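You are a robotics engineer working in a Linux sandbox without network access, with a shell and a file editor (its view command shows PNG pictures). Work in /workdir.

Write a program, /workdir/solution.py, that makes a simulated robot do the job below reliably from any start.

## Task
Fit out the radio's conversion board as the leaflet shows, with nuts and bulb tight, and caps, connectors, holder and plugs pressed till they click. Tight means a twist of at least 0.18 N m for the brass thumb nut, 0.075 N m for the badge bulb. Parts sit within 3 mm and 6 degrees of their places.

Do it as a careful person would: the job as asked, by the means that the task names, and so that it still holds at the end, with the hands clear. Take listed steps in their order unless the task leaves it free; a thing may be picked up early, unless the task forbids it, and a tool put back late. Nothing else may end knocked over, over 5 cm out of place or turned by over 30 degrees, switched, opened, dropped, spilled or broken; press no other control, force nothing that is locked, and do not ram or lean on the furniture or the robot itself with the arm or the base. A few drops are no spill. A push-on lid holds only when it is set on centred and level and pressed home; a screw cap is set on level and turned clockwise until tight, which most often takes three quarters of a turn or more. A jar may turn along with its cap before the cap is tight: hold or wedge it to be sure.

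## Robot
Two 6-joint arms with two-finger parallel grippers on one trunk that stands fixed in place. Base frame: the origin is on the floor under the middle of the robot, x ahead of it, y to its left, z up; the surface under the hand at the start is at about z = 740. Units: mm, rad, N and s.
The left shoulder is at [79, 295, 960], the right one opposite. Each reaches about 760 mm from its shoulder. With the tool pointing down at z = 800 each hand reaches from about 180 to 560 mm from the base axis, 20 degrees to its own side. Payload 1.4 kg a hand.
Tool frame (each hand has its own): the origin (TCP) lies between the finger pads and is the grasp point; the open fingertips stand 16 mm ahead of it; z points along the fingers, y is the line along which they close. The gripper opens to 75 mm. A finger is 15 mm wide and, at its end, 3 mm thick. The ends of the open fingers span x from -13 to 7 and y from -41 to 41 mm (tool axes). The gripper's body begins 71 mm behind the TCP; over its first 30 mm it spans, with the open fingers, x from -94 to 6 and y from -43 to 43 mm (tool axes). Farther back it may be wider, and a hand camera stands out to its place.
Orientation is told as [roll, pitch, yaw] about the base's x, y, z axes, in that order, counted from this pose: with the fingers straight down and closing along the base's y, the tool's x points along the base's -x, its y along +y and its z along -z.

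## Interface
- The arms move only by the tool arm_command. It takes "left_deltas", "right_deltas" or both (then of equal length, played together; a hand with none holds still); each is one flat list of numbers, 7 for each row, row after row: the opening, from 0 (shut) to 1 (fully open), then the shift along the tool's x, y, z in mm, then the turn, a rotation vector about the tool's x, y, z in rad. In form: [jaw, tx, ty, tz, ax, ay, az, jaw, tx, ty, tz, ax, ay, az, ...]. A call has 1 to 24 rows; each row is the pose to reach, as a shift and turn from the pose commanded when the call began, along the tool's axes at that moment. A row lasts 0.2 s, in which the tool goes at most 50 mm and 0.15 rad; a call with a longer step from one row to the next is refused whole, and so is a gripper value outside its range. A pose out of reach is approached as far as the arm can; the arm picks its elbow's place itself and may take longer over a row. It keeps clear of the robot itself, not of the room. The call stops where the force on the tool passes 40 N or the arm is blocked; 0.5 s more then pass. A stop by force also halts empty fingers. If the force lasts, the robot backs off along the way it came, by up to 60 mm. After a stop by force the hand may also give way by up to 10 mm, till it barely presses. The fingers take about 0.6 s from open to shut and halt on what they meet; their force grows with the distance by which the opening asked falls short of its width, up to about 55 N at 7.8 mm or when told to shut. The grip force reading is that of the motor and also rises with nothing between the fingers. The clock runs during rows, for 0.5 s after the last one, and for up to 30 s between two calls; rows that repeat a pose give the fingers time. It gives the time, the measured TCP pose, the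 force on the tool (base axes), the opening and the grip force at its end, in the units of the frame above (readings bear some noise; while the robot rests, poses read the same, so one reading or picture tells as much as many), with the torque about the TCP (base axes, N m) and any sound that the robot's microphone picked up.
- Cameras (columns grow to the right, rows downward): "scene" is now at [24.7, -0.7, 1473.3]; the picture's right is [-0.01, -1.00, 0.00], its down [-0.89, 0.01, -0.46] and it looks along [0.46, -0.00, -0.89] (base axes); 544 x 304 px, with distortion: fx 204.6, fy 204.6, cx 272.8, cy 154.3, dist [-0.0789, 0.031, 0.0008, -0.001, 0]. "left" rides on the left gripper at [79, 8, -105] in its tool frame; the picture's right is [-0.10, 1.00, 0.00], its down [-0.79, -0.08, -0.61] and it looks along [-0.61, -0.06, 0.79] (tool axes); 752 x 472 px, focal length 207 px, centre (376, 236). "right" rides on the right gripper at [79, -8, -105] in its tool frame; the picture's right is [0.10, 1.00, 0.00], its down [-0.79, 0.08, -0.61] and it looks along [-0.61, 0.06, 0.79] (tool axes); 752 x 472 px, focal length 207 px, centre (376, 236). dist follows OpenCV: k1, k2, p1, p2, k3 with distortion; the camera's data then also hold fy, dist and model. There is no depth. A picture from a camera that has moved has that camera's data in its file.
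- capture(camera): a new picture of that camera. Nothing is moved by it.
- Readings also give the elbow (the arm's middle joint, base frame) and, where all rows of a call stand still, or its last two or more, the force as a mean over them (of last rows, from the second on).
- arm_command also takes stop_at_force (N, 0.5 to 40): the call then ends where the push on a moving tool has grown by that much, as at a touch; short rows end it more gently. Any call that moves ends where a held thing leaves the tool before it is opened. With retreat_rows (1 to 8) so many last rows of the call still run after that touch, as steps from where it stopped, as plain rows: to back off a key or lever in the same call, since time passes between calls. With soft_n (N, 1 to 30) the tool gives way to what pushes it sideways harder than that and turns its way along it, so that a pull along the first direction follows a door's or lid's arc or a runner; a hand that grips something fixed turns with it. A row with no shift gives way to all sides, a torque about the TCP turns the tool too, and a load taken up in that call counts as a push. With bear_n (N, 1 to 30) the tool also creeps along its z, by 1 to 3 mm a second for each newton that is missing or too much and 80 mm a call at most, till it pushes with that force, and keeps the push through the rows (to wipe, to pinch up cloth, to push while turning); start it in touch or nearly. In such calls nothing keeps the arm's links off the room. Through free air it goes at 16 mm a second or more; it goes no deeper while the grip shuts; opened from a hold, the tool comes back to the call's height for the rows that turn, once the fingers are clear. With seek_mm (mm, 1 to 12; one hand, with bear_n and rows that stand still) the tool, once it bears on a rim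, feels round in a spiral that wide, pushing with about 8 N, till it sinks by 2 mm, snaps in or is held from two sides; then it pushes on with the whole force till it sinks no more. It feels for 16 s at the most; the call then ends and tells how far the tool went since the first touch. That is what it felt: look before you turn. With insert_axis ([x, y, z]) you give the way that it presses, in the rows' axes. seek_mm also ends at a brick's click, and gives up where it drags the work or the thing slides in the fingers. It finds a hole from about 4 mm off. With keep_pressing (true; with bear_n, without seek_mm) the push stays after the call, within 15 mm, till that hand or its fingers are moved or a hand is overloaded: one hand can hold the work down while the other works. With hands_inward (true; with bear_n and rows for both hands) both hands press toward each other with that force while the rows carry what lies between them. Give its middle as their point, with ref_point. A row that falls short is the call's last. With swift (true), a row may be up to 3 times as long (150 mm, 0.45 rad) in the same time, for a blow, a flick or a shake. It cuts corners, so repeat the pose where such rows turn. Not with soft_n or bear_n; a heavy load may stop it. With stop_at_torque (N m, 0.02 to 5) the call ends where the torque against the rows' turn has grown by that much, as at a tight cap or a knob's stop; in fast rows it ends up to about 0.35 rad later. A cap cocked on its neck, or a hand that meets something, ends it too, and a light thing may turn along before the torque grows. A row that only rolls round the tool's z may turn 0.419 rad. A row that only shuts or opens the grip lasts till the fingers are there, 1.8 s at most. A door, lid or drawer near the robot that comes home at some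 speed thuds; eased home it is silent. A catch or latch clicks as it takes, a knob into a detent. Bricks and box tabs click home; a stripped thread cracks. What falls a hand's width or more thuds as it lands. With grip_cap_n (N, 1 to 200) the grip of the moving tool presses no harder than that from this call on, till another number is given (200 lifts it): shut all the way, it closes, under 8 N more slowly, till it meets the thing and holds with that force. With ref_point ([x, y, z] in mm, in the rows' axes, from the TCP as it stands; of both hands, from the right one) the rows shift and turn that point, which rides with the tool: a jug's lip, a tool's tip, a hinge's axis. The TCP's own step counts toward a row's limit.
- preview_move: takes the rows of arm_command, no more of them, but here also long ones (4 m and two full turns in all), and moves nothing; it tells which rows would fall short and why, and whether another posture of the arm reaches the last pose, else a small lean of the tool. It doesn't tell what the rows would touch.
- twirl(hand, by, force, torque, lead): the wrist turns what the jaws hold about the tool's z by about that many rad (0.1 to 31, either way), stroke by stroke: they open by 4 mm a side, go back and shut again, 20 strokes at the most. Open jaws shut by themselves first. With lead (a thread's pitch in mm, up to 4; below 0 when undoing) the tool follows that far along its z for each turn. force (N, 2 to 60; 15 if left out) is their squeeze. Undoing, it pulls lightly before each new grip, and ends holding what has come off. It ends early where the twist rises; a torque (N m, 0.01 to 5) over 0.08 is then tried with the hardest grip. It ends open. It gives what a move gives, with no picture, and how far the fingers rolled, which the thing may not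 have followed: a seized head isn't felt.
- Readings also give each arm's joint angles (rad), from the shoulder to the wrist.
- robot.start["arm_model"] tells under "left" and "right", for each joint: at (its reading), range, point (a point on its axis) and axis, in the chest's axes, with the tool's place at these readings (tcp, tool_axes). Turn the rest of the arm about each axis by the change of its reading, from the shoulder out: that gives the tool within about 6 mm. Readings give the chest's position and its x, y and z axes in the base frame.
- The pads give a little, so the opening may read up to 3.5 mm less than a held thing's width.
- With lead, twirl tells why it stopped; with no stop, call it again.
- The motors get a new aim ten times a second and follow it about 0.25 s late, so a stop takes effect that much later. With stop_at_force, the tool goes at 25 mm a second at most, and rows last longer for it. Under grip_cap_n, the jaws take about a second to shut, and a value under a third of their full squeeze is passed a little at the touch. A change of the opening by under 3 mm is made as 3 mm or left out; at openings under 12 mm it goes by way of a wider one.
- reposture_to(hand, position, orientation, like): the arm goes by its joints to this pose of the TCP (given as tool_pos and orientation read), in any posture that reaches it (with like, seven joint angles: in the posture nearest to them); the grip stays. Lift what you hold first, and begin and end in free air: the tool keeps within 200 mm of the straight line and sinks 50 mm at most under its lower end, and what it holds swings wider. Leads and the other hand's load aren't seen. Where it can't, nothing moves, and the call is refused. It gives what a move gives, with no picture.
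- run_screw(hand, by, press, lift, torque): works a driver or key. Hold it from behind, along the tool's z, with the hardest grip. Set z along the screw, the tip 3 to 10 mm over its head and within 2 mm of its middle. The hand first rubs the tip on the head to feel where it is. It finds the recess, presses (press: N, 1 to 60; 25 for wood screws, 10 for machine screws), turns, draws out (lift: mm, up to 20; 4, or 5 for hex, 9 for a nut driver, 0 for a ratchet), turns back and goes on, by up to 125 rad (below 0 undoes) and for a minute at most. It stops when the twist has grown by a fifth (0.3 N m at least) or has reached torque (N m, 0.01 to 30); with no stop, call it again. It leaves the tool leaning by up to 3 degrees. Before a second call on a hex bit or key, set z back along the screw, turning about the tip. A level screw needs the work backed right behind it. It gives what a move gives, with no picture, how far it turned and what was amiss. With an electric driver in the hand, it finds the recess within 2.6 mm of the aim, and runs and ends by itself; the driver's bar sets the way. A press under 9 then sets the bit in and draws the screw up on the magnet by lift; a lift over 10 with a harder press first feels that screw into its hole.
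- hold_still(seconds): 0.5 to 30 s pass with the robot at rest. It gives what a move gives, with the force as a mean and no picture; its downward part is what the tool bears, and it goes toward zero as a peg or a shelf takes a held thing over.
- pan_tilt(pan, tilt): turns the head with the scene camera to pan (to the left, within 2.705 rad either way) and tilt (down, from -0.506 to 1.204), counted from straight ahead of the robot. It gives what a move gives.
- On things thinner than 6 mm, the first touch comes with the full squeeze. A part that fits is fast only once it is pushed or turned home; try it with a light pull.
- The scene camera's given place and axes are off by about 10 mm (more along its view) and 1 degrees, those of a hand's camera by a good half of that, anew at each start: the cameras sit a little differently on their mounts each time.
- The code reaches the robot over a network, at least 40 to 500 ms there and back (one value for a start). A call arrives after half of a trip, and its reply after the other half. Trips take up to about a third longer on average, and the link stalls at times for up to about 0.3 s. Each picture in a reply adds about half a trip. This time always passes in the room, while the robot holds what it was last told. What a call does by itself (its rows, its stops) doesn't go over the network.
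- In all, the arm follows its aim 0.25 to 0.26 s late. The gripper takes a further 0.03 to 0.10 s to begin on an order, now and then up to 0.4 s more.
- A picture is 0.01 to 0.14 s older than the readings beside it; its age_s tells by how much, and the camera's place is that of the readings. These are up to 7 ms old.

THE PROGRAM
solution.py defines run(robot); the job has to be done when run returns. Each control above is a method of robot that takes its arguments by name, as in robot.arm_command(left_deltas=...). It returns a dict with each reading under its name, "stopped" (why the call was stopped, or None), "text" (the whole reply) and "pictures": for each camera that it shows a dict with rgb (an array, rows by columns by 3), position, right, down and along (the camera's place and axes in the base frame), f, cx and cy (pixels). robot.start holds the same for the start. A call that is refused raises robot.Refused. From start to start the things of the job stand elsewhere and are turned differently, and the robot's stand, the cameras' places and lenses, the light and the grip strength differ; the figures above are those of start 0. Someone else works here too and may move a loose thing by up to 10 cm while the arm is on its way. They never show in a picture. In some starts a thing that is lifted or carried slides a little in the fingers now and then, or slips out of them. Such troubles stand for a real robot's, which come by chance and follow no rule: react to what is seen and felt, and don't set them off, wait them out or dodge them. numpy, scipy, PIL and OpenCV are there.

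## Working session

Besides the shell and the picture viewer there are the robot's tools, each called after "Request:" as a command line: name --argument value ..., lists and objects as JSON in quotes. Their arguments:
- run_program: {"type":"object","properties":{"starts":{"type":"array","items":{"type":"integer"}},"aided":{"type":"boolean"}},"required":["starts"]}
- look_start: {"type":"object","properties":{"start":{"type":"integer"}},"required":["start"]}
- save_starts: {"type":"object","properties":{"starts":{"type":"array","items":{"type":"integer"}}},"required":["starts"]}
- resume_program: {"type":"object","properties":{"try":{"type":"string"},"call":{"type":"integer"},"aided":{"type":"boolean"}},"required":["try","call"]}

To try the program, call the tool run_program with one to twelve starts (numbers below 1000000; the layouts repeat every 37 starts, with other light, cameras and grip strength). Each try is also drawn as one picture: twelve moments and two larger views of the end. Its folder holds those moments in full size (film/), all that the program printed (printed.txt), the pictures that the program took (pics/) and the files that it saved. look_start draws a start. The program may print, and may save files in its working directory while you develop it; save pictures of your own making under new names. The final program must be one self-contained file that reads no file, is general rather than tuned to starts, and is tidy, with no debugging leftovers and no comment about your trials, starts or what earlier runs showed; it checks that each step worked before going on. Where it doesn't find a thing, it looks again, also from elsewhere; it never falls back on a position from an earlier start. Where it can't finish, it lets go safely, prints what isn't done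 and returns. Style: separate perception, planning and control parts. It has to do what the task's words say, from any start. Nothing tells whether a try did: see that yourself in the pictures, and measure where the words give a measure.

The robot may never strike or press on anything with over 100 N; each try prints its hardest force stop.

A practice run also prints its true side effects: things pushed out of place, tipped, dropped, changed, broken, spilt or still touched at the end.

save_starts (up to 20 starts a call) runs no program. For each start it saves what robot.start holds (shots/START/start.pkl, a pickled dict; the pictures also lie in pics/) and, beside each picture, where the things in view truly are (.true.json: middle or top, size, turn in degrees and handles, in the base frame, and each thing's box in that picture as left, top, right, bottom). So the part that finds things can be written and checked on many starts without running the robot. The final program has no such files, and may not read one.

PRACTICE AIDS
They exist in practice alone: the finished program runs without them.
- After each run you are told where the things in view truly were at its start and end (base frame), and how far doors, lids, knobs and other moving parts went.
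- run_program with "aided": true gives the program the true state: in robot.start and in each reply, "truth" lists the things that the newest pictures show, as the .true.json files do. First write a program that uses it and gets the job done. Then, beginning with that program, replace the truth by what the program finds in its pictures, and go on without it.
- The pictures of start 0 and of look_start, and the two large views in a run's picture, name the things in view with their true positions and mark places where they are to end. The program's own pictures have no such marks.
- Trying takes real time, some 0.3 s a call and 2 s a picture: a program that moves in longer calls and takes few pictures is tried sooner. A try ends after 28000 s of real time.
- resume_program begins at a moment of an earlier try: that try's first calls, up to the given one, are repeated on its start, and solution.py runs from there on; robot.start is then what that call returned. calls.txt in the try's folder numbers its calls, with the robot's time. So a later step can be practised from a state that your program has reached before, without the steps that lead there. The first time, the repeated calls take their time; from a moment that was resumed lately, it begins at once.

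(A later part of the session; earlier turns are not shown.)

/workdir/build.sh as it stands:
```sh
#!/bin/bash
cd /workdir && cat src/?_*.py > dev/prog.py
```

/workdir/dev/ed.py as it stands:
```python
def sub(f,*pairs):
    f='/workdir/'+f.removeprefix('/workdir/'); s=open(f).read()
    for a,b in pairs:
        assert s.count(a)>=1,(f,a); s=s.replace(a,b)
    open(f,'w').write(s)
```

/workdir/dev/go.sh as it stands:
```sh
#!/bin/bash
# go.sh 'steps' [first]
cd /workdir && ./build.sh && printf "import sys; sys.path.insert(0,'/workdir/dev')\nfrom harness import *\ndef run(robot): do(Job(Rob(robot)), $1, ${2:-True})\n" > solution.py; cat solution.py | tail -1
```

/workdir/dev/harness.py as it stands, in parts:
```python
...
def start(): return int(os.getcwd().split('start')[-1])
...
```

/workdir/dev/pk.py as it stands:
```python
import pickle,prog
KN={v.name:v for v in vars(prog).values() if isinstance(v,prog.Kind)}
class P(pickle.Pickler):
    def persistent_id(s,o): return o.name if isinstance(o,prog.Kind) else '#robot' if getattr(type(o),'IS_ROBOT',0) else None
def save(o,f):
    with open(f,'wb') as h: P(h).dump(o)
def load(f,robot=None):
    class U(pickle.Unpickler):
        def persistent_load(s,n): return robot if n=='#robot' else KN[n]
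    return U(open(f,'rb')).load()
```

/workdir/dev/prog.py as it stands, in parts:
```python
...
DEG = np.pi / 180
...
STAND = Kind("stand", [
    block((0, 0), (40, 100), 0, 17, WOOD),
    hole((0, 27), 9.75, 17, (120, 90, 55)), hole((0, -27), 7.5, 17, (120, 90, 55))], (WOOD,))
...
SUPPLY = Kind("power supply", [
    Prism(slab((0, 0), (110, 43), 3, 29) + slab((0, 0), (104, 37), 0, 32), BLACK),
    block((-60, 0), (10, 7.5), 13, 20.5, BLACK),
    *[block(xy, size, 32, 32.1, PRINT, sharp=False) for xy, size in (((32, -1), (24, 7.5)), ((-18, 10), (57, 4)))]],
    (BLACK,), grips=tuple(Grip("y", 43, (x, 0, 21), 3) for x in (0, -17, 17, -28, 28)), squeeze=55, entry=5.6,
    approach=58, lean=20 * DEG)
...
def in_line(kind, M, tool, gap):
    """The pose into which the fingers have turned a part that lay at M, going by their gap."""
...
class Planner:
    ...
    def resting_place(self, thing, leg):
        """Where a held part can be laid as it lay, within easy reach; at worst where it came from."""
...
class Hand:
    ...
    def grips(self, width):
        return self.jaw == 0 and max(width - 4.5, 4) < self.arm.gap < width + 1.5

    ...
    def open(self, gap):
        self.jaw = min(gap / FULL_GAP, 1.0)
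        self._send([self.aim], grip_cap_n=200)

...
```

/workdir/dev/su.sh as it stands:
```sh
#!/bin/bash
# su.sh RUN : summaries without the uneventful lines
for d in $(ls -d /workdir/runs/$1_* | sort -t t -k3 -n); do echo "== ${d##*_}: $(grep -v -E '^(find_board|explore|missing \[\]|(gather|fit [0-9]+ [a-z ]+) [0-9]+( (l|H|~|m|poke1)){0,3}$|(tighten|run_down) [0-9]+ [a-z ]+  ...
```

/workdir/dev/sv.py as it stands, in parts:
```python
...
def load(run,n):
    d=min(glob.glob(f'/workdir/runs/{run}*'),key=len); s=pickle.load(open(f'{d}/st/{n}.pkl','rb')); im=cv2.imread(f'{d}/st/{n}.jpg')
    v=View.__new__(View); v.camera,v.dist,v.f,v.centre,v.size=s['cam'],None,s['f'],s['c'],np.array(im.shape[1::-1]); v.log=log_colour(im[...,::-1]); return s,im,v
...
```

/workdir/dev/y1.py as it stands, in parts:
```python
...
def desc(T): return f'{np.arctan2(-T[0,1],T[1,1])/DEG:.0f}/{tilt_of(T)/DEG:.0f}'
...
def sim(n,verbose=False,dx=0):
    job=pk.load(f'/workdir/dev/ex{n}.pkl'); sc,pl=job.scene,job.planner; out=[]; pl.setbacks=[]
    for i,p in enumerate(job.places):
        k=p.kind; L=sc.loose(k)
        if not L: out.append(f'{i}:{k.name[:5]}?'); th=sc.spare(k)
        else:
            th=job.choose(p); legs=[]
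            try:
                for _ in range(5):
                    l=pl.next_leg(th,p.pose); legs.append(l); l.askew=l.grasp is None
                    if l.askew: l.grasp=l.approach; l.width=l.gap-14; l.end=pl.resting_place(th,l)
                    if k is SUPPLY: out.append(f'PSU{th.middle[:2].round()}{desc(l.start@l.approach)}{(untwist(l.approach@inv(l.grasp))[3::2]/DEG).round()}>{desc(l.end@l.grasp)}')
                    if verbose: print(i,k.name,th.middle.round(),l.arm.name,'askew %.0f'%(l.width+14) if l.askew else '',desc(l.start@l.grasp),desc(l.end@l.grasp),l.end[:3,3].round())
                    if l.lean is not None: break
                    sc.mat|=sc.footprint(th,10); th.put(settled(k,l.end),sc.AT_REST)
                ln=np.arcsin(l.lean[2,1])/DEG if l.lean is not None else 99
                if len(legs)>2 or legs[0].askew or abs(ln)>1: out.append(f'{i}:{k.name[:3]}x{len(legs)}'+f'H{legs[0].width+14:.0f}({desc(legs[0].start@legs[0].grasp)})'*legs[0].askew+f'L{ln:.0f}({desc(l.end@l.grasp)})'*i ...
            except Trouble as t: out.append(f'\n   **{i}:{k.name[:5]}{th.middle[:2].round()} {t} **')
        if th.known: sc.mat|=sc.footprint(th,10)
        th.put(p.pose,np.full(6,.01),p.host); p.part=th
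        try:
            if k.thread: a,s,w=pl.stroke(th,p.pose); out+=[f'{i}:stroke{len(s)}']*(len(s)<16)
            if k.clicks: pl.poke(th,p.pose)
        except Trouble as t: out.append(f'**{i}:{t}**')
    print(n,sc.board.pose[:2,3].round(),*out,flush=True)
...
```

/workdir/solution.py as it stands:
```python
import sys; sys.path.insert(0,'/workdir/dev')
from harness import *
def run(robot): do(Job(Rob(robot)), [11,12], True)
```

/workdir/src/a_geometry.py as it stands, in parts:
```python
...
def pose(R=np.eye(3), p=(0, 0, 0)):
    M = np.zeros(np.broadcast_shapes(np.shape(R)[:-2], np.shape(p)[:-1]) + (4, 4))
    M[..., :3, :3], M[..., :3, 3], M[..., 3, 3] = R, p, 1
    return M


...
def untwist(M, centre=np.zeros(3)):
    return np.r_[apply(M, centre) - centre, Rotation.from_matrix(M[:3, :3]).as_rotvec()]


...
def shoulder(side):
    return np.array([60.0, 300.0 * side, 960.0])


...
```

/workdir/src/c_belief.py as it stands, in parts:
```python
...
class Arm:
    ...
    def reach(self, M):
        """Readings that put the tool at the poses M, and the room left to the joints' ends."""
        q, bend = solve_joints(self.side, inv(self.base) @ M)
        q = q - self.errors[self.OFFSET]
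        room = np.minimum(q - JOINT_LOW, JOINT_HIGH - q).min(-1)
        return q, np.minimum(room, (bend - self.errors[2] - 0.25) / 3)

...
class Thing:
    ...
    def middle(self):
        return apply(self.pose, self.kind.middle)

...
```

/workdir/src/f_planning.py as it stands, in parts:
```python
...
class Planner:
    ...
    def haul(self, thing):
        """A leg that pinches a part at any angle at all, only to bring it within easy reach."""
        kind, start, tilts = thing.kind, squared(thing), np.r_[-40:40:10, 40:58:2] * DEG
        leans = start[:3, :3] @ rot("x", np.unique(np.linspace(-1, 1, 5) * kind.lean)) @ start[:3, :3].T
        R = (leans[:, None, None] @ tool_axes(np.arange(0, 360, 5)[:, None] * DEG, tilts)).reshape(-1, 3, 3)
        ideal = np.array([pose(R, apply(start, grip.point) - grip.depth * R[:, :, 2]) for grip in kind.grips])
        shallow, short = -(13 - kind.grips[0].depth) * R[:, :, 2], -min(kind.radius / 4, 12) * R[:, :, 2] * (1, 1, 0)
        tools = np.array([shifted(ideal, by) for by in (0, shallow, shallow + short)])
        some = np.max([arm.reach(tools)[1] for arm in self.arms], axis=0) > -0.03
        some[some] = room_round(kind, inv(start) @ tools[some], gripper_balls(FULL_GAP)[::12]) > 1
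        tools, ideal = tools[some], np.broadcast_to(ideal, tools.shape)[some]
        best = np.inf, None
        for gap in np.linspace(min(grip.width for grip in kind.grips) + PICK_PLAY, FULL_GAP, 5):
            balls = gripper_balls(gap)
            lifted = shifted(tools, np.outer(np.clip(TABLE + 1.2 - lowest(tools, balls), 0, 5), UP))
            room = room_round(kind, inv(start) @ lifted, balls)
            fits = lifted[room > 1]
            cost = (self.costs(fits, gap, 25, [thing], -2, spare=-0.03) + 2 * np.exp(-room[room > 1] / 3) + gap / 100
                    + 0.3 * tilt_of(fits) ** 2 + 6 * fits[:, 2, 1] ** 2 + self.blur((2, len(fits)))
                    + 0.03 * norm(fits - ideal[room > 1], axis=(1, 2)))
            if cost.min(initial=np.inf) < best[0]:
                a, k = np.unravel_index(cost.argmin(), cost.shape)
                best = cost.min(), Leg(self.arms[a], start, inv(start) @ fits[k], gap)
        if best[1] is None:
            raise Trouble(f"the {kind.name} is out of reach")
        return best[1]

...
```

```bash
cd /workdir/dev && python3 - <<'E'
from ed import sub
sub('dev/y1.py',("l.askew=l.grasp is None","l.askew=l.width is None"),("l.grasp=l.approach; l.width=l.gap-14; l.end=pl.resting_place(th,l)","l.width=l.gap-14; l.g0=l.start@l.grasp; l.grasp=inv(in_line(k,l.start,l.g0,k.grips[0].width if k is SUPPLY else 99))@l.g0; l.end=pl.resting_place(th,l)"),
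("{desc(l.start@l.approach)}{(untwist(l.approach@inv(l.grasp))[3::2]/DEG).round()}>{desc(l.end@l.grasp)}')","{desc(l.g0 if l.askew else l.start@l.grasp)}'+(f'lean{l.g0[2,1]:.2f}z{l.g0[2,3]-740:.0f}' if l.askew else '')+f'>{desc(l.end@l.grasp)}')"))
E
for s in 14 15 17; do f=$(ls ../runs/032_start$s/ck*.pkl | sed 's/.*ck//; s/.pkl//' | sort -n | sed -n 2p); cp ../runs/032_start$s/ck$f.pkl ex$s.pkl; done; (time python3 y1.py 0 1 2 3 4 5 6 > /tmp/o1 2>&1 & time python3 y1.py 7 8 9 14 15 17 > /tmp/o2 2>&1; wait) 2>&1 | grep real; cat /tmp/o1 /tmp/o2
```

```text
real	2m42.898s
real	3m6.997s
0 [477.  78.] PSU[543. 313.]32/20>-93/20 14:thumb?
1 [579.  36.] 8:capx3H38(10/50) 9:terx3 10:terx3H39(-125/-30) PSU[577. 253.]-48/25>15/25 PSU[505. 220.]15/-0>91/-0 11:powx2L20(91/-0) 12:clamp? 13:stroke10 14:thumb? 19:stroke13
2 [503. 104.] 9:terx3 PSU[649. 346.]70/43lean-0.16z23>90/42 PSU[415. 440.]90/-10>89/-10 11:powx2H75(90/42)
3 [524.  46.] 6:capx3H38(-25/44) 9:terx3 PSU[636. 288.]115/-22lean-0.17z24>-77/-21 PSU[435. 365.]-77/20>-88/20 11:powx2H75(103/-21) 17:lever?
4 [555. 131.] 9:terx3 PSU[668. 346.]-115/-21lean0.17z24>-62/-21 PSU[500. 460.]118/-5>89/-5 11:powx2H75(-107/-21)L10(89/-5) 13:thux2H75(30/46) 19:stroke13
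5 [480. -14.] 8:capx3H38(5/40) 10:terx3 PSU[640. 285.]60/33lean-0.16z23>-85/32 PSU[325. 230.]95/-20>91/-20 11:powx2H75(80/32) 18:lamx2H75(50/10)
6 [531. 132.] 6:capx3 8:capx3H38(-0/42) 10:terx4H51(25/48) PSU[556. 368.]112/-5>92/-5 11:powx1L5(92/-5) 14:thumb?
7 [521.  50.] 4:ampx2H58(0/56) 5:capx2H38(30/30) 9:terx3 PSU[661. 300.]-60/46lean0.16z23>-67/44 PSU[390. 245.]113/-30>92/-30 11:powx2H75(-82/44)
8 [539.  37.] 7:capx3 10:terx3 PSU[707. 335.]30/54lean0.00z29>37/54 PSU[440. 410.]37/-5>85/-5 11:powx2H75(82/54)L15(85/-5) 13:stroke13
9 [515.  31.] 4:ampli? 6:capx3 8:capx2H38(25/46) 10:terx3 PSU[610. 288.]100/-1lean-0.17z24>81/-0 PSU[375. 385.]81/-25>90/-25 11:powx2H70(96/-0)
14 [577.  93.] 6:capx3 PSU[628. 322.]105/-12lean-0.17z24>123/-11 PSU[360. 410.]123/-10>91/-10 11:powx2H75(93/-11)L15(91/-10) 13:stroke13 19:stroke13
15 [570. -32.] 4:ampli? 
   **5:cap[704.   1.] the cap is out of reach ** 10:terx3 PSU[649. 218.]-75/46lean0.16z23>-51/44 PSU[490. 175.]-51/35>-87/35 11:powx2H75(-96/44)L15(-87/35) 13:stroke10 14:stroke13 19:stroke13
17 [581. 143.] 7:capx2H38(5/50) PSU[678. 353.]27/35>-0/35 PSU[435. 530.]-0/-0>89/-0 11:powx2L20(89/-0) 13:stroke13 14:thumb? 18:lamx3 19:stroke13
```

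```bash
cd /workdir/dev && python3 - <<'E'
from ed import sub
sub('src/f_planning.py',('''                    + 0.03 * norm(fits - ideal[room > 1], axis=(1, 2)))
''','''                    + 0.03 * norm(fits - ideal[room > 1], axis=(1, 2))
                    + bool(kind.turns) * kind.radius / 15 * (1 - abs(fits[:, :3, 1] @ start[:3, :3]).max(1)))
'''))
E
../build.sh; cat > y2.py <<'E'
from y1 import *
for n in sys.argv[1:]:
    job=pk.load(f'/workdir/dev/ex{n}.pkl'); sc,pl=job.scene,job.planner; pl.setbacks=[]; B=sc.board.pose[:3,3]
    for t in sc.parts:
        if t.loose and t.kind is not STAND:
            d=min(norm((t.middle-shoulder(s))[:2]) for s in(1,-1))
            if d>640:
                try: l=pl.haul(t); T=l.start@l.grasp; r=f'{l.arm.name} {desc(T)} gap {l.gap:.0f} lean {T[2,1]:.2f} room {l.arm.reach(T)[1]:.2f} z {T[2,3]-740:.0f}'
                except Trouble as e: r=str(e)
                print(n,t.kind.name,t.middle.round(),round(d),r)
E
python3 y2.py 0 1 2 3 4 5 6 7 8 9 14 15 17; python3 - <<'E'
import json,glob,numpy as np
out=[]
for d in glob.glob('/workdir/shots/*'):
    seen={}
    for f in glob.glob(d+'/**/*.true.json',recursive=True):
        J=json.load(open(f)); J=J if isinstance(J,list) else J['things']
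        for t in J: seen[(t['name'],tuple(t['centre']))]=t
    for (n,c),t in seen.items():
        r=min(np.hypot(c[0]-60,c[1]-s*300) for s in(1,-1))
        if r>660 and any(k in n for k in('cap','spacer','nut','lever','terminal','supply','bar','holder','bulb','amplifier')): out.append((round(r),d.split('/')[-1],n,c[:2]))
for o in sorted(out)[::-1][:25]: print(o)
E
```

```text
1 cap [ 731. -226.  746.] 675 right 10/50 gap 38 lean 0.00 room 0.11 z 15
1 thumb nut [729. 377. 747.] 674 left 5/50 gap 49 lean 0.00 room 0.13 z 16
2 spacer [ 711. -147.  747.] 669 right 10/50 gap 38 lean 0.00 room 0.16 z 15
3 cap [668.  25. 746.] 667 left -25/44 gap 38 lean -0.00 room 0.05 z 16
4 thumb nut [698. 191. 747.] 648 left -50/52 gap 40 lean 0.00 room 0.12 z 20
4 amplifier [ 716. -175.  751.] 668 right 0/52 gap 58 lean 0.00 room 0.18 z 26
6 terminal block [ 692. -168.  746.] 646 right 25/48 gap 51 lean 0.00 room 0.18 z 15
7 amplifier [ 776. -197.  751.] 723 right 5/56 gap 58 lean -0.00 room 0.11 z 30
7 spacer [667.  86. 747.] 644 left -25/42 gap 38 lean -0.00 room 0.12 z 16
8 power supply [707. 335. 756.] 648 left 59/48 gap 75 lean -0.32 room 0.13 z 29
15 spacer [ 709. -117.  747.] 674 right 30/50 gap 38 lean -0.00 room 0.09 z 16
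15 cap [704.   1. 746.] 711 the cap is out of reach
17 cap [ 709. -172.  746.] 661 right 10/50 gap 38 lean -0.00 room 0.18 z 15
(703, '7', 'red amplifier module', (757.0, -205.0))
(670, '11', 'white spacer', (663.0, -7.0))
(667, '19', 'green terminal block', (657.0, -3.0))
(666, '4', 'red amplifier module', (716.0, -184.0))
(666, '1', 'brass thumb nut', (722.0, 373.0))
```

```bash
cd /workdir && dev/go.sh 'range(20)' "'g'"
```

```text
def run(robot): do(Job(Rob(robot)), range(20), 'g')
```

Request:
run_program --starts '[0,1,3,5,8,17,10,11,12,13]' --aided true

```text
start 0: the program ran to its end; ended at 2838 s after 1743 calls; force stops 0; side effects: none; picture: runs/033_start0/film.png
truly, at the start (base frame, mm): conversion board middle [476.0, 76.0, 778.0], turned -93.0 degrees; red amplifier module middle [549.0, -167.0, 751.0], turned 16.0 degrees; white spacer middle [516.0, -88.0, 747.0], turned 147.0 degrees; white spacer middle [610.0, 142.0, 747.0], turned 158.0 degrees; white spacer middle [439.0, -207.0, 747.0], turned -79.0 degrees; black power supply middle [541.0, 311.0, 756.0], turned 31.0 degrees; wooden clamp bar middle [300.0, 186.0, 746.0], turned -160.0 degrees; black post cap middle [442.0, -302.0, 746.0], turned -131.0 degrees; black post cap middle [299.0, -71.0, 746.0], turned 76.0 degrees; black post cap middle [486.0, -254.0, 746.0], turned -111.0 degrees; black post cap middle [341.0, -92.0, 746.0], turned -155.0 degrees; green terminal block middle [288.0, -139.0, 746.0], turned 174.0 degrees; green terminal block middle [610.0, -39.0, 746.0], turned -128.0 degrees; brass thumb nut middle [308.0, 108.0, 747.0], turned 12.0 degrees; brass thumb nut middle [414.0, 281.0, 747.0], turned -105.0 degrees; green lever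 connector middle [386.0, 399.0, 747.0], turned 0.0 degrees
truly, at the end (base frame, mm): conversion board middle [476.0, 75.0, 778.0], turned -94.0 degrees; red amplifier module middle [436.0, 140.0, 780.0], turned -94.0 degrees; white spacer middle [464.0, 89.0, 762.0], turned 23.0 degrees; white spacer middle [400.0, 93.0, 762.0], turned 173.0 degrees; black power supply middle [532.0, 135.0, 771.0], turned -93.0 degrees; wooden clamp bar middle [532.0, 129.0, 793.0], turned -94.0 degrees; black post cap middle [407.0, 191.0, 778.0], turned -48.0 degrees; black post cap middle [471.0, 187.0, 778.0], turned 143.0 degrees; black post cap middle [465.0, 89.0, 778.0], turned -67.0 degrees; black post cap middle [343.0, 280.0, 747.0], turned -92.0 degrees; green terminal block middle [408.0, 124.0, 782.0], turned -94.0 degrees; green terminal block middle [411.0, 160.0, 782.0], turned -94.0 degrees; brass thumb nut middle [498.0, 132.0, 806.0], turned 141.0 degrees; brass thumb nut middle [565.0, 127.0, 806.0], turned 12.0 degrees; green lever connector middle [421.0, 35.0, 762.0], turned -94.0 degrees; green lever connector middle [417.0, -21.0, 762.0], turned 86.0 degrees
FAILED 8 the cap cannot be turned the right way

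start 1: the program ran to its end; ended at 1912 s after 1209 calls; force stops 0; side effects: none; picture: runs/033_start1/film.png
truly, at the start (base frame, mm): conversion board middle [569.0, 34.0, 778.0], turned -89.0 degrees; red amplifier module middle [636.0, -179.0, 751.0], turned -80.0 degrees; white spacer middle [394.0, -225.0, 747.0], turned -48.0 degrees; white spacer middle [646.0, -331.0, 747.0], turned -163.0 degrees; white spacer middle [448.0, -179.0, 747.0], turned -62.0 degrees; white spacer middle [485.0, -363.0, 747.0], turned 74.0 degrees; black power supply middle [568.0, 251.0, 756.0], turned 132.0 degrees; wooden clamp bar middle [441.0, 408.0, 746.0], turned -151.0 degrees; black post cap middle [514.0, -170.0, 746.0], turned -27.0 degrees; black post cap middle [523.0, -237.0, 746.0], turned 89.0 degrees; black post cap middle [524.0, -291.0, 746.0], turned 164.0 degrees; green terminal block middle [605.0, -368.0, 746.0], turned -16.0 degrees; green terminal block middle [467.0, -241.0, 746.0], turned 80.0 degrees; brass thumb nut middle [722.0, 373.0, 747.0], turned -151.0 degrees; brass thumb nut middle [392.0, 202.0, 747.0], turned 50.0 degrees; green lever connector middle [434.0, 113.0, 747.0], turned -170.0 degrees
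truly, at the end (base frame, mm): conversion board middle [561.0, 33.0, 778.0], turned -87.0 degrees; red amplifier module middle [514.0, 92.0, 780.0], turned -87.0 degrees; black power supply middle [611.0, 98.0, 771.0], turned -87.0 degrees; wooden clamp bar middle [611.0, 94.0, 793.0], turned -87.0 degrees; green terminal block middle [486.0, 109.0, 782.0], turned -87.0 degrees; green terminal block middle [488.0, 73.0, 782.0], turned 93.0 degrees; brass thumb nut middle [576.0, 92.0, 806.0], turned 82.0 degrees; brass thumb nut middle [644.0, 95.0, 807.0], turned 135.0 degrees; green lever connector middle [512.0, -13.0, 762.0], turned -87.0 degrees; green lever connector middle [514.0, -69.0, 762.0], turned 93.0 degrees; badge lamp holder middle [616.0, -50.0, 779.0], turned 87.0 degrees; badge bulb middle [616.0, -50.0, 810.0], turned 51.0 degrees; brown test lead middle [425.0, -558.0, 743.0]; brown test plug middle [408.0, -644.0, 746.0], turned 0.0 degrees; brown test plug middle [442.0, -644.0, 746.0], turned 0.0 degrees; green test lead middle [494.0, -558.0, 743.0]

start 3: the program ran to its end; ended at 1837 s after 1169 calls; force stops 0; side effects: none; picture: runs/033_start3/film.png
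truly, at the start (base frame, mm): conversion board middle [518.0, 48.0, 778.0], turned 92.0 degrees; red amplifier module middle [583.0, -270.0, 751.0], turned -9.0 degrees; white spacer middle [384.0, -166.0, 747.0], turned -32.0 degrees; white spacer middle [463.0, -233.0, 747.0], turned 148.0 degrees; white spacer middle [589.0, -178.0, 747.0], turned -143.0 degrees; white spacer middle [406.0, -256.0, 747.0], turned -85.0 degrees; black power supply middle [628.0, 289.0, 756.0], turned -77.0 degrees; wooden clamp bar middle [383.0, 228.0, 746.0], turned 83.0 degrees; black post cap middle [497.0, -405.0, 746.0], turned -150.0 degrees; black post cap middle [529.0, -125.0, 746.0], turned -36.0 degrees; black post cap middle [397.0, -316.0, 746.0], turned -102.0 degrees; green terminal block middle [380.0, -214.0, 746.0], turned 154.0 degrees; green terminal block middle [358.0, -286.0, 746.0], turned -57.0 degrees; brass thumb nut middle [487.0, 247.0, 747.0], turned -102.0 degrees; brass thumb nut middle [383.0, 114.0, 747.0], turned 71.0 degrees; green lever connector middle [372.0, 305.0, 747.0], turned -141.0 degrees
truly, at the end (base frame, mm): conversion board middle [519.0, 39.0, 778.0], turned 92.0 degrees; red amplifier module middle [564.0, -22.0, 780.0], turned 92.0 degrees; white spacer middle [532.0, 26.0, 762.0], turned 6.0 degrees; white spacer middle [598.0, -70.0, 762.0], turned 155.0 degrees; white spacer middle [534.0, -71.0, 762.0], turned -48.0 degrees; black power supply middle [468.0, -26.0, 771.0], turned 91.0 degrees; wooden clamp bar middle [469.0, -21.0, 793.0], turned 91.0 degrees; black post cap middle [595.0, 28.0, 778.0], turned 13.0 degrees; black post cap middle [598.0, -70.0, 778.0], turned 124.0 degrees; black post cap middle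 [534.0, -72.0, 778.0], turned 160.0 degrees; black post cap middle [531.0, 26.0, 778.0], turned -119.0 degrees; green terminal block middle [592.0, -39.0, 782.0], turned 93.0 degrees; green terminal block middle [591.0, -3.0, 782.0], turned 93.0 degrees; brass thumb nut middle [503.0, -20.0, 806.0], turned 150.0 degrees; brass thumb nut middle [435.0, -22.0, 806.0], turned 55.0 degrees; green lever connector middle [568.0, 141.0, 762.0], turned -88.0 degrees

start 5: the program ran to its end; ended at 3088 s after 1994 calls; force stops 1, the hardest at 46 N; side effects: none; picture: runs/033_start5/film.png
truly, at the start (base frame, mm): conversion board middle [475.0, -20.0, 778.0], turned -90.0 degrees; red amplifier module middle [423.0, -431.0, 751.0], turned 86.0 degrees; white spacer middle [500.0, -227.0, 747.0], turned 137.0 degrees; white spacer middle [603.0, -141.0, 747.0], turned 140.0 degrees; white spacer middle [353.0, -358.0, 747.0], turned 109.0 degrees; white spacer middle [325.0, -230.0, 747.0], turned -125.0 degrees; black power supply middle [638.0, 276.0, 756.0], turned 79.0 degrees; wooden clamp bar middle [547.0, 179.0, 746.0], turned -78.0 degrees; black post cap middle [394.0, -248.0, 746.0], turned -152.0 degrees; black post cap middle [456.0, -216.0, 746.0], turned 95.0 degrees; black post cap middle [399.0, -213.0, 746.0], turned 160.0 degrees; green terminal block middle [306.0, -392.0, 746.0], turned -88.0 degrees; green terminal block middle [505.0, -175.0, 746.0], turned 1.0 degrees; brass thumb nut middle [511.0, 233.0, 747.0], turned -166.0 degrees; brass thumb nut middle [272.0, 68.0, 747.0], turned 112.0 degrees; green lever connector middle [420.0, 208.0, 747.0], turned 112.0 degrees
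truly, at the end (base frame, mm): conversion board middle [476.0, -20.0, 778.0], turned -90.0 degrees; red amplifier module middle [432.0, 42.0, 780.0], turned -90.0 degrees; black power supply middle [528.0, 42.0, 771.0], turned -90.0 degrees; wooden clamp bar middle [528.0, 39.0, 793.0], turned -90.0 degrees; black post cap middle [464.0, -7.0, 778.0], turned -150.0 degrees; black post cap middle [403.0, 0.0, 778.0], turned 109.0 degrees; green terminal block middle [405.0, 24.0, 782.0], turned 92.0 degrees; green terminal block middle [405.0, 60.0, 782.0], turned 90.0 degrees; brass thumb nut middle [562.0, 38.0, 806.0], turned -70.0 degrees; brass thumb nut middle [494.0, 38.0, 806.0], turned -142.0 degrees; green lever connector middle [424.0, -64.0, 762.0], turned 89.0 degrees; green lever connector middle [424.0, -120.0, 762.0], turned 89.0 degrees; badge lamp holder middle [526.0, -106.0, 779.0], turned 125.0 degrees; badge bulb middle [526.0, -106.0, 810.0], turned -77.0 degrees; supply plug middle [594.0, 65.0, 750.0], turned 104.0 degrees; brown test lead middle [325.0, -608.0, 743.0]
FAILED 8 the cap is not in its place
FAILED 15 no plug is to be found

start 8: the program ran to its end; ended at 1811 s after 1118 calls; force stops 1, the hardest at 40 N; side effects: none; picture: runs/033_start8/film.png
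truly, at the start (base frame, mm): conversion board middle [544.0, 40.0, 778.0], turned -94.0 degrees; red amplifier module middle [599.0, -186.0, 751.0], turned -83.0 degrees; white spacer middle [468.0, -241.0, 747.0], turned 61.0 degrees; white spacer middle [624.0, -309.0, 747.0], turned -32.0 degrees; white spacer middle [414.0, -243.0, 747.0], turned 46.0 degrees; white spacer middle [511.0, -128.0, 747.0], turned 131.0 degrees; black power supply middle [704.0, 335.0, 756.0], turned -97.0 degrees; wooden clamp bar middle [372.0, 88.0, 746.0], turned 178.0 degrees; black post cap middle [362.0, -225.0, 746.0], turned 81.0 degrees; black post cap middle [342.0, -127.0, 746.0], turned -21.0 degrees; black post cap middle [438.0, -194.0, 746.0], turned -9.0 degrees; black post cap middle [323.0, -182.0, 746.0], turned -164.0 degrees; green terminal block middle [371.0, -184.0, 746.0], turned -65.0 degrees; green terminal block middle [685.0, -242.0, 746.0], turned 105.0 degrees; brass thumb nut middle [625.0, 212.0, 747.0], turned -143.0 degrees; brass thumb nut middle [448.0, 328.0, 747.0], turned -156.0 degrees
truly, at the end (base frame, mm): conversion board middle [536.0, 50.0, 778.0], turned -92.0 degrees; red amplifier module middle [495.0, 114.0, 780.0], turned -92.0 degrees; black power supply middle [590.0, 111.0, 771.0], turned -92.0 degrees; wooden clamp bar middle [589.0, 106.0, 793.0], turned -91.0 degrees; green terminal block middle [468.0, 133.0, 782.0], turned 87.0 degrees; green terminal block middle [467.0, 97.0, 782.0], turned 88.0 degrees; brass thumb nut middle [624.0, 106.0, 806.0], turned -149.0 degrees; brass thumb nut middle [556.0, 108.0, 806.0], turned 65.0 degrees; green lever connector middle [481.0, -48.0, 762.0], turned -91.0 degrees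; green lever connector middle [483.0, 8.0, 762.0], turned -91.0 degrees; badge lamp holder middle [583.0, -37.0, 779.0], turned -86.0 degrees; badge bulb middle [664.0, -65.0, 751.0], turned -40.0 degrees; supply plug middle [497.0, 157.0, 794.0], turned -133.0 degrees; brown test lead middle [375.0, -558.0, 743.0]; brown test plug middle [358.0, -644.0, 746.0], turned 0.0 degrees; green test lead middle [444.0, -558.0, 743.0]
FAILED 19 the bulb is not between the fingers

start 17: the program ran to its end; ended at 2841 s after 1576 calls; force stops 0; side effects: none; picture: runs/033_start17/film.png
truly, at the start (base frame, mm): conversion board middle [593.0, 141.0, 778.0], turned -91.0 degrees; red amplifier module middle [619.0, -119.0, 751.0], turned -84.0 degrees; white spacer middle [449.0, 182.0, 747.0], turned 145.0 degrees; white spacer middle [450.0, -15.0, 747.0], turned -88.0 degrees; white spacer middle [420.0, -59.0, 747.0], turned 116.0 degrees; black power supply middle [688.0, 350.0, 756.0], turned -153.0 degrees; wooden clamp bar middle [564.0, 343.0, 746.0], turned 56.0 degrees; black post cap middle [529.0, -266.0, 746.0], turned 7.0 degrees; black post cap middle [382.0, -37.0, 746.0], turned 149.0 degrees; black post cap middle [488.0, -137.0, 746.0], turned -90.0 degrees; green terminal block middle [446.0, -203.0, 746.0], turned 33.0 degrees; green terminal block middle [412.0, -97.0, 746.0], turned -96.0 degrees; brass thumb nut middle [507.0, 420.0, 747.0], turned 157.0 degrees; brass thumb nut middle [421.0, 459.0, 747.0], turned -161.0 degrees; green lever connector middle [420.0, 249.0, 747.0], turned 19.0 degrees; green lever connector middle [392.0, 299.0, 747.0], turned 70.0 degrees
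truly, at the end (base frame, mm): conversion board middle [554.0, 137.0, 778.0], turned -75.0 degrees; red amplifier module middle [495.0, 186.0, 780.0], turned -75.0 degrees; black power supply middle [588.0, 210.0, 771.0], turned -76.0 degrees; wooden clamp bar middle [590.0, 207.0, 793.0], turned 106.0 degrees; brass thumb nut middle [622.0, 215.0, 806.0], turned 144.0 degrees; brass thumb nut middle [557.0, 198.0, 806.0], turned -47.0 degrees; green lever connector middle [515.0, 81.0, 762.0], turned 105.0 degrees; green lever connector middle [529.0, 27.0, 762.0], turned -75.0 degrees; badge lamp holder middle [620.0, 66.0, 783.0], turned -127.0 degrees; badge bulb middle [704.0, -238.0, 750.0], turned 79.0 degrees; brown test plug middle [408.0, -544.0, 746.0], turned 0.0 degrees; brown test lead middle [425.0, -458.0, 743.0]; brown test plug middle [442.0, -544.0, 746.0], turned 0.0 degrees; green test plug middle [477.0, -544.0, 746.0], turned 0.0 degrees; green test lead middle [494.0, -458.0, 743.0]; green test plug middle [511.0, -544.0, 746.0], turned 0.0 degrees
FAILED 18 no lamp holder is to be found

start 10: the program ran to its end; ended at 1860 s after 1047 calls; force stops 0; side effects: none; picture: runs/033_start10/film.png
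truly, at the start (base frame, mm): conversion board middle [525.0, 30.0, 778.0], turned -90.0 degrees; red amplifier module middle [659.0, -346.0, 751.0], turned -38.0 degrees; white spacer middle [473.0, -180.0, 747.0], turned -102.0 degrees; white spacer middle [546.0, -324.0, 747.0], turned 105.0 degrees; white spacer middle [493.0, -324.0, 747.0], turned -180.0 degrees; black power supply middle [587.0, 293.0, 756.0], turned 24.0 degrees; wooden clamp bar middle [359.0, 163.0, 746.0], turned -178.0 degrees; black post cap middle [509.0, -280.0, 746.0], turned -29.0 degrees; black post cap middle [405.0, 71.0, 746.0], turned -61.0 degrees; black post cap middle [487.0, -377.0, 746.0], turned -110.0 degrees; green terminal block middle [365.0, 39.0, 746.0], turned -10.0 degrees; green terminal block middle [399.0, -236.0, 746.0], turned -147.0 degrees; brass thumb nut middle [658.0, -84.0, 747.0], turned 108.0 degrees; brass thumb nut middle [324.0, 48.0, 747.0], turned 72.0 degrees; green lever connector middle [369.0, 307.0, 747.0], turned -63.0 degrees; green lever connector middle [409.0, 365.0, 747.0], turned -155.0 degrees
truly, at the end (base frame, mm): conversion board middle [524.0, 31.0, 778.0], turned -90.0 degrees; red amplifier module middle [480.0, 93.0, 780.0], turned -91.0 degrees; white spacer middle [448.0, 44.0, 762.0], turned -118.0 degrees; white spacer middle [449.0, 142.0, 762.0], turned -143.0 degrees; black power supply middle [575.0, 92.0, 771.0], turned -90.0 degrees; wooden clamp bar middle [575.0, 89.0, 793.0], turned -89.0 degrees; black post cap middle [512.0, 44.0, 778.0], turned -16.0 degrees; black post cap middle [448.0, 142.0, 778.0], turned -122.0 degrees; black post cap middle [448.0, 44.0, 778.0], turned -160.0 degrees; green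 terminal block middle [453.0, 112.0, 782.0], turned 90.0 degrees; green terminal block middle [453.0, 76.0, 782.0], turned 89.0 degrees; brass thumb nut middle [542.0, 89.0, 806.0], turned 32.0 degrees; brass thumb nut middle [610.0, 89.0, 806.0], turned 104.0 degrees; green lever connector middle [472.0, -13.0, 762.0], turned -90.0 degrees; green lever connector middle [471.0, -69.0, 762.0], turned -90.0 degrees; badge lamp holder middle [573.0, -55.0, 779.0], turned 120.0 degrees

start 11: the program ran to its end; ended at 1835 s after 1117 calls; force stops 0; side effects: none; picture: runs/033_start11/film.png
truly, at the start (base frame, mm): conversion board middle [522.0, 127.0, 778.0], turned -91.0 degrees; red amplifier module middle [608.0, -196.0, 751.0], turned -34.0 degrees; white spacer middle [500.0, -33.0, 747.0], turned -67.0 degrees; white spacer middle [444.0, -200.0, 747.0], turned -9.0 degrees; white spacer middle [663.0, -7.0, 747.0], turned 44.0 degrees; white spacer middle [601.0, -87.0, 747.0], turned -30.0 degrees; black power supply middle [650.0, 382.0, 756.0], turned -86.0 degrees; wooden clamp bar middle [497.0, 359.0, 746.0], turned -59.0 degrees; black post cap middle [346.0, -165.0, 746.0], turned -101.0 degrees; black post cap middle [434.0, -30.0, 746.0], turned -44.0 degrees; black post cap middle [475.0, -74.0, 746.0], turned -13.0 degrees; green terminal block middle [368.0, -123.0, 746.0], turned 77.0 degrees; green terminal block middle [374.0, 202.0, 746.0], turned -71.0 degrees; brass thumb nut middle [373.0, 155.0, 747.0], turned 131.0 degrees; brass thumb nut middle [417.0, 376.0, 747.0], turned 110.0 degrees; green lever connector middle [363.0, 399.0, 747.0], turned -143.0 degrees
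truly, at the end (base frame, mm): conversion board middle [523.0, 129.0, 778.0], turned -92.0 degrees; red amplifier module middle [481.0, 192.0, 780.0], turned -91.0 degrees; white spacer middle [512.0, 142.0, 762.0], turned 72.0 degrees; black power supply middle [576.0, 189.0, 771.0], turned -92.0 degrees; wooden clamp bar middle [578.0, 184.0, 793.0], turned -92.0 degrees; black post cap middle [514.0, 240.0, 778.0], turned 106.0 degrees; black post cap middle [747.0, -108.0, 746.0], turned 12.0 degrees; black post cap middle [511.0, 142.0, 778.0], turned -74.0 degrees; green terminal block middle [453.0, 175.0, 782.0], turned -91.0 degrees; green terminal block middle [454.0, 211.0, 782.0], turned -92.0 degrees; brass thumb nut middle [611.0, 184.0, 806.0], turned 161.0 degrees; brass thumb nut middle [543.0, 186.0, 806.0], turned 162.0 degrees; green lever connector middle [468.0, 30.0, 762.0], turned -92.0 degrees; green lever connector middle [470.0, 86.0, 762.0], turned 89.0 degrees; badge lamp holder middle [571.0, 41.0, 779.0], turned -96.0 degrees; badge bulb middle [571.0, 42.0, 810.0], turned -87.0 degrees
FAILED 8 the cap is out of reach

start 12: the program ran to its end; ended at 2020 s after 1276 calls; force stops 0; side effects: none; picture: runs/033_start12/film.png
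truly, at the start (base frame, mm): conversion board middle [375.0, -20.0, 778.0], turned -90.0 degrees; red amplifier module middle [437.0, -291.0, 751.0], turned 112.0 degrees; white spacer middle [223.0, -235.0, 747.0], turned -135.0 degrees; white spacer middle [199.0, -419.0, 747.0], turned 37.0 degrees; white spacer middle [516.0, -217.0, 747.0], turned -143.0 degrees; black power supply middle [396.0, 237.0, 756.0], turned -96.0 degrees; wooden clamp bar middle [288.0, 253.0, 746.0], turned 178.0 degrees; black post cap middle [316.0, -214.0, 746.0], turned 88.0 degrees; black post cap middle [507.0, 47.0, 746.0], turned 1.0 degrees; black post cap middle [257.0, -448.0, 746.0], turned -108.0 degrees; black post cap middle [291.0, -317.0, 746.0], turned -56.0 degrees; green terminal block middle [510.0, -93.0, 746.0], turned -160.0 degrees; green terminal block middle [203.0, 21.0, 746.0], turned 117.0 degrees; brass thumb nut middle [192.0, 71.0, 747.0], turned 176.0 degrees; brass thumb nut middle [217.0, 340.0, 747.0], turned 91.0 degrees; green lever connector middle [524.0, 246.0, 747.0], turned -130.0 degrees
truly, at the end (base frame, mm): conversion board middle [375.0, -20.0, 778.0], turned -90.0 degrees; red amplifier module middle [332.0, 42.0, 780.0], turned -90.0 degrees; white spacer middle [363.0, 91.0, 762.0], turned -114.0 degrees; black power supply middle [427.0, 43.0, 771.0], turned -90.0 degrees; wooden clamp bar middle [427.0, 40.0, 797.0], turned -90.0 degrees; black post cap middle [363.0, 91.0, 778.0], turned -27.0 degrees; green terminal block middle [305.0, 23.0, 782.0], turned 90.0 degrees; green terminal block middle [304.0, 59.0, 782.0], turned 91.0 degrees; brass thumb nut middle [192.0, 71.0, 747.0], turned 176.0 degrees; brass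 thumb nut middle [461.0, 39.0, 806.0], turned 22.0 degrees; green lever connector middle [324.0, -120.0, 762.0], turned 90.0 degrees; green lever connector middle [324.0, -64.0, 762.0], turned -89.0 degrees; badge lamp holder middle [426.0, -105.0, 779.0], turned 52.0 degrees; badge bulb middle [426.0, -106.0, 810.0], turned -70.0 degrees; green test lead middle [294.0, -608.0, 743.0]; brown test lead middle [225.0, -608.0, 743.0]
FAILED 14 the thumb nut is out of reach

start 13: the program ran to its end; ended at 3562 s after 2024 calls; force stops 0; side effects: none; picture: runs/033_start13/film.png
truly, at the start (base frame, mm): conversion board middle [498.0, -21.0, 778.0], turned -91.0 degrees; red amplifier module middle [618.0, -337.0, 751.0], turned 38.0 degrees; white spacer middle [412.0, -323.0, 747.0], turned 127.0 degrees; white spacer middle [485.0, -188.0, 747.0], turned 56.0 degrees; white spacer middle [393.0, -357.0, 747.0], turned 22.0 degrees; white spacer middle [352.0, -254.0, 747.0], turned -163.0 degrees; black power supply middle [547.0, 252.0, 756.0], turned 45.0 degrees; wooden clamp bar middle [372.0, 311.0, 746.0], turned 150.0 degrees; black post cap middle [407.0, -180.0, 746.0], turned -62.0 degrees; black post cap middle [535.0, -214.0, 746.0], turned 177.0 degrees; black post cap middle [319.0, -235.0, 746.0], turned -138.0 degrees; black post cap middle [347.0, -193.0, 746.0], turned 143.0 degrees; green terminal block middle [394.0, -244.0, 746.0], turned -81.0 degrees; green terminal block middle [456.0, -296.0, 746.0], turned -154.0 degrees; brass thumb nut middle [438.0, 255.0, 747.0], turned 76.0 degrees; brass thumb nut middle [278.0, 108.0, 747.0], turned -29.0 degrees
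truly, at the end (base frame, mm): conversion board middle [499.0, -21.0, 778.0], turned -90.0 degrees; red amplifier module middle [455.0, 41.0, 780.0], turned -90.0 degrees; white spacer middle [423.0, -7.0, 762.0], turned 0.0 degrees; white spacer middle [423.0, 90.0, 762.0], turned 98.0 degrees; white spacer middle [413.0, -19.0, 761.0], turned 141.0 degrees; black power supply middle [550.0, 42.0, 771.0], turned -90.0 degrees; wooden clamp bar middle [551.0, 36.0, 796.0], turned 90.0 degrees; black post cap middle [487.0, 90.0, 778.0], turned 66.0 degrees; black post cap middle [487.0, -8.0, 778.0], turned -76.0 degrees; black post cap middle [423.0, -8.0, 778.0], turned -52.0 degrees; black post cap middle [423.0, 90.0, 778.0], turned -147.0 degrees; green terminal block middle [428.0, 59.0, 782.0], turned -90.0 degrees; green terminal block middle [428.0, 23.0, 782.0], turned 90.0 degrees; brass thumb nut middle [453.0, 243.0, 753.0], turned 91.0 degrees; brass thumb nut middle [585.0, 37.0, 806.0], turned 142.0 degrees; green lever connector middle [446.0, -121.0, 762.0], turned 89.0 degrees
FAILED 14 no thumb nut is to be found
FAILED 16 the lever connector does not go in
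```

```bash
cd /workdir && dev/su.sh 033 330
```

```text
== start0: missing ['thumb nut'];4 amplifier 150 [158: : the held thing left the t] s m m m m m m;5 cap 233 [245: is not held right] l;8 cap 382 s [388: is not where it was] s l [418: is not where it was] H l H l H l H l H l H l [541: cannot be turned the right way] H l H l H l H l H l H l [658: cannot be turned the right way] H l H l H l H l H l H l [774: cannot be turned the right way] H l H l H l H l H l H l [877: cannot be turned the right way] H l H l H l ;FAILED 8;11 power supply 1162 ^;clear_cord 15 plug 1183 s;19 bulb 1583 l ~ [1630: is not in its place] s [1639: is not where it was] l m;cpu 265 calls 1743 left [8];
== start1: missing ['thumb nut'];7 cap 249 [253: is not where it was] H l l l;9 terminal block 392 l l [431: is not where it was] H l l;10 terminal block 512 s [522: is not where it was] s;11 power supply 555 l ^;clear_cord 15 plug 596 s;19 bulb 1111 s l ~;cpu 123 calls 1209 left [];
== start3: missing ['lever connector'];4 amplifier 170 m m m m m;6 cap 249 l [276: the fingers do not get down round the cap] l;7 cap 321 l [349: the fingers do not get down round the cap] l m m m m m m m;8 cap 436 [446: the fingers do not get down round the cap] l;clear_cord 15 plug 638 s H [649: is not held right] l s;15 plug 944 [953: the fingers do not get down round the plug];cpu 132 calls 1169 left [];
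== start5: 1 spacer 51 [54: is not where it was] m;3 spacer 109 s;6 cap 209 l m m m m m m m m [288: does not go in] l H l l l m;8 cap 443 m m m m m m m m [497: does not go in] l m m m m m m m m [560: does not go in] l m m m m m m m [635: is not in its place] s l m m m m m m m m [717: does not go in] l m m m m m m m m [782: does not go in] l m m m m m m m m [846: does not go in] l m m m m m m m m [910: does not go in] l m m m m m m m [988: is not in its p;FAILED 8;11 power supply 1111 H l s m m ~;clear_cord 15 plug 1166 s H [1170: is not where it was] s H [1176: is not where it was] [1208: no plug is to be found] s;15 plug 1534 [1536: is not where it was] s H [1543: is not where it was] s H [1551: is not where it was] s [1560: is out of reach] [1595: no plug is to be found] [1628: no plug is to be found] s [1651: is out of reach] [1686: no plug is to be found];FAILED 15;17 lever connector 1713 poke0 [1778: : the force on the tool pas] poke0 poke0 [1816: does not click] poke1;18 lamp holder 1857 H [1866: : the held thing left the t] s H l ~;19 bulb 1910 l [1928: is not where it was] s;cpu 276 calls 1994 left [8, 15];
== start8: 6 cap 204 l [227: is not where it was] l;11 power supply 437 H l ^;clear_cord 15 plug 475 s;13 thumb nut 507 m m ~ m;16 lever connector 876 [881: : the force on the tool pas] [892: the fingers do not get down round the lever connector];tighten 19 bulb 1036 [1046: is not between the fingers] [1058: is not between the fingers] [1068: is not between the fingers] [1078: is not between the fingers] [1087: is not between the fingers] [1097: is not between the fingers] [1102: the board is not where it was] [1115: is not between the fingers];FAILED 19;cpu 101 calls 1118 left [19];
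== start10: missing ['amplifier', 'thumb nut'];3 spacer 117 m m [158: is not in its place] s;4 amplifier 183 s H l;6 cap 281 H l l [328: is not where it was] l;8 cap 420 s;11 power supply 543 ^;clear_cord 15 plug 565 s;cpu 110 calls 1047 left [];
== start11: 8 cap 327 [335: is out of reach] [343: is out of reach] [351: is out of reach] [359: is out of reach] [367: is out of reach] [375: is out of reach] [383: is out of reach] [391: is out of reach];FAILED 8;10 terminal block 442 [445: is not where it was] s l l;11 power supply 507 H l s;clear_cord 15 plug 544 s;15 plug 834 l s l l;16 lever connector 913 H l H [932: is not where it was];cpu 128 calls 1117 left [8];
== start12: missing ['amplifier', 'thumb nut'];4 amplifier 118 s m m m m m m m;9 terminal block 392 H [398: no free path] H l [438: : the held thing left the t] l l [477: is not where it was] s;10 terminal block 512 s;11 power supply 543 s;clear_cord 15 plug 570 s;13 thumb nut 601 [603: is out of reach] [607: is out of reach] m m;14 thumb nut 700 [702: is out of reach] [706: is out of reach] [710: is out of reach] [714: is out of reach] [718: is out of reach] [722: is out of reach] [726: is out of reach] [730: is out of reach];FAILED 14;15 plug 781 [790: the fingers do not get down round the plug] l s l s l;16 lever connector 876 m ~ m m m m m m m [1074: does not go in] l;cpu 180 calls 1276 left [14];
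== start13: 0 spacer 31 ~ [61: is not in its place] ~;3 spacer 138 s ~;11 power supply 506 ^ ~;clear_cord 15 plug 528 s;13 thumb nut 553 [555: is not where it was] ~;14 thumb nut 654 s [675: : the held thing left the to] [680: is not where it was] [710: no thumb nut is to be found] [741: no thumb nut is to be found] [771: no thumb nut is to be found] [802: no thumb nut is to be found] [832: no thumb nut is to be found] [862: no thumb nut is to be found];FAILED 14;16 lever connector 942 m poke0 poke0 [1033: does not click] m ~ poke0 poke0 [1125: is not in its place] m m m m m m m m [1235: does not go in] l m m m m m m m m [1356: does not go in] l l ~ m m m ~ m ~ m m m m [1494: does not go in] l m m m m m m m m [1621: does not go in] l m m m m m m m m [1744: does not go in] l m m m m m m m;FAILED 16;cpu 210 calls 2024 left [14, 16];
== start17: missing ['stand', 'spacer'];0 spacer 35 [39: is not where it was];2 spacer 84 [87: is not where it was];3 spacer 112 s;4 amplifier 149 [152: is not where it was] s l [179: is not where it was] s [193: is not where it was] s [208: : the held thing left the t] s l [232: is not where it was] [244: the board is not where it was] ~ l ~ m;5 cap 281 [283: is not where it was] [288: is not where it was] [299: is not where it was];6 cap 330 l [354: is not where it was] [362: is not where it was] l l;7 cap 433 [437: is not where it was] m m m m m m m m [508: does not go in] l [530: : the held thing left the t] [535: is not where it was] H l l [585: is not where it was] [591: is not where it was] s [602: is not where it was];8 cap 632 s l;9 terminal block 695 l [725: is not where it was] [734: is not where it was] l [759: is not where it was];11 power supply 818 l ^;clear_cord 15 plug 857 s;14 thumb nut 992 [995: is not where it was] ~;15 plug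 1196 l l [1253: : the arm was blocked; the c] l;16 lever connector 1290 [1299: the fingers do not get down round the lever connector];18 lamp holder 1351 [1354: is not where it was] l [1405: is not in its place] s [1432: is not where it was] [1436: is not where it was] s [1462: is not where it was] [1497: no lamp holder is to be found] [1532: no lamp holder is to be found] [1573: no lamp holder is to be found];FAILED 18;cpu 336 calls 1576 left [18, 19];
```

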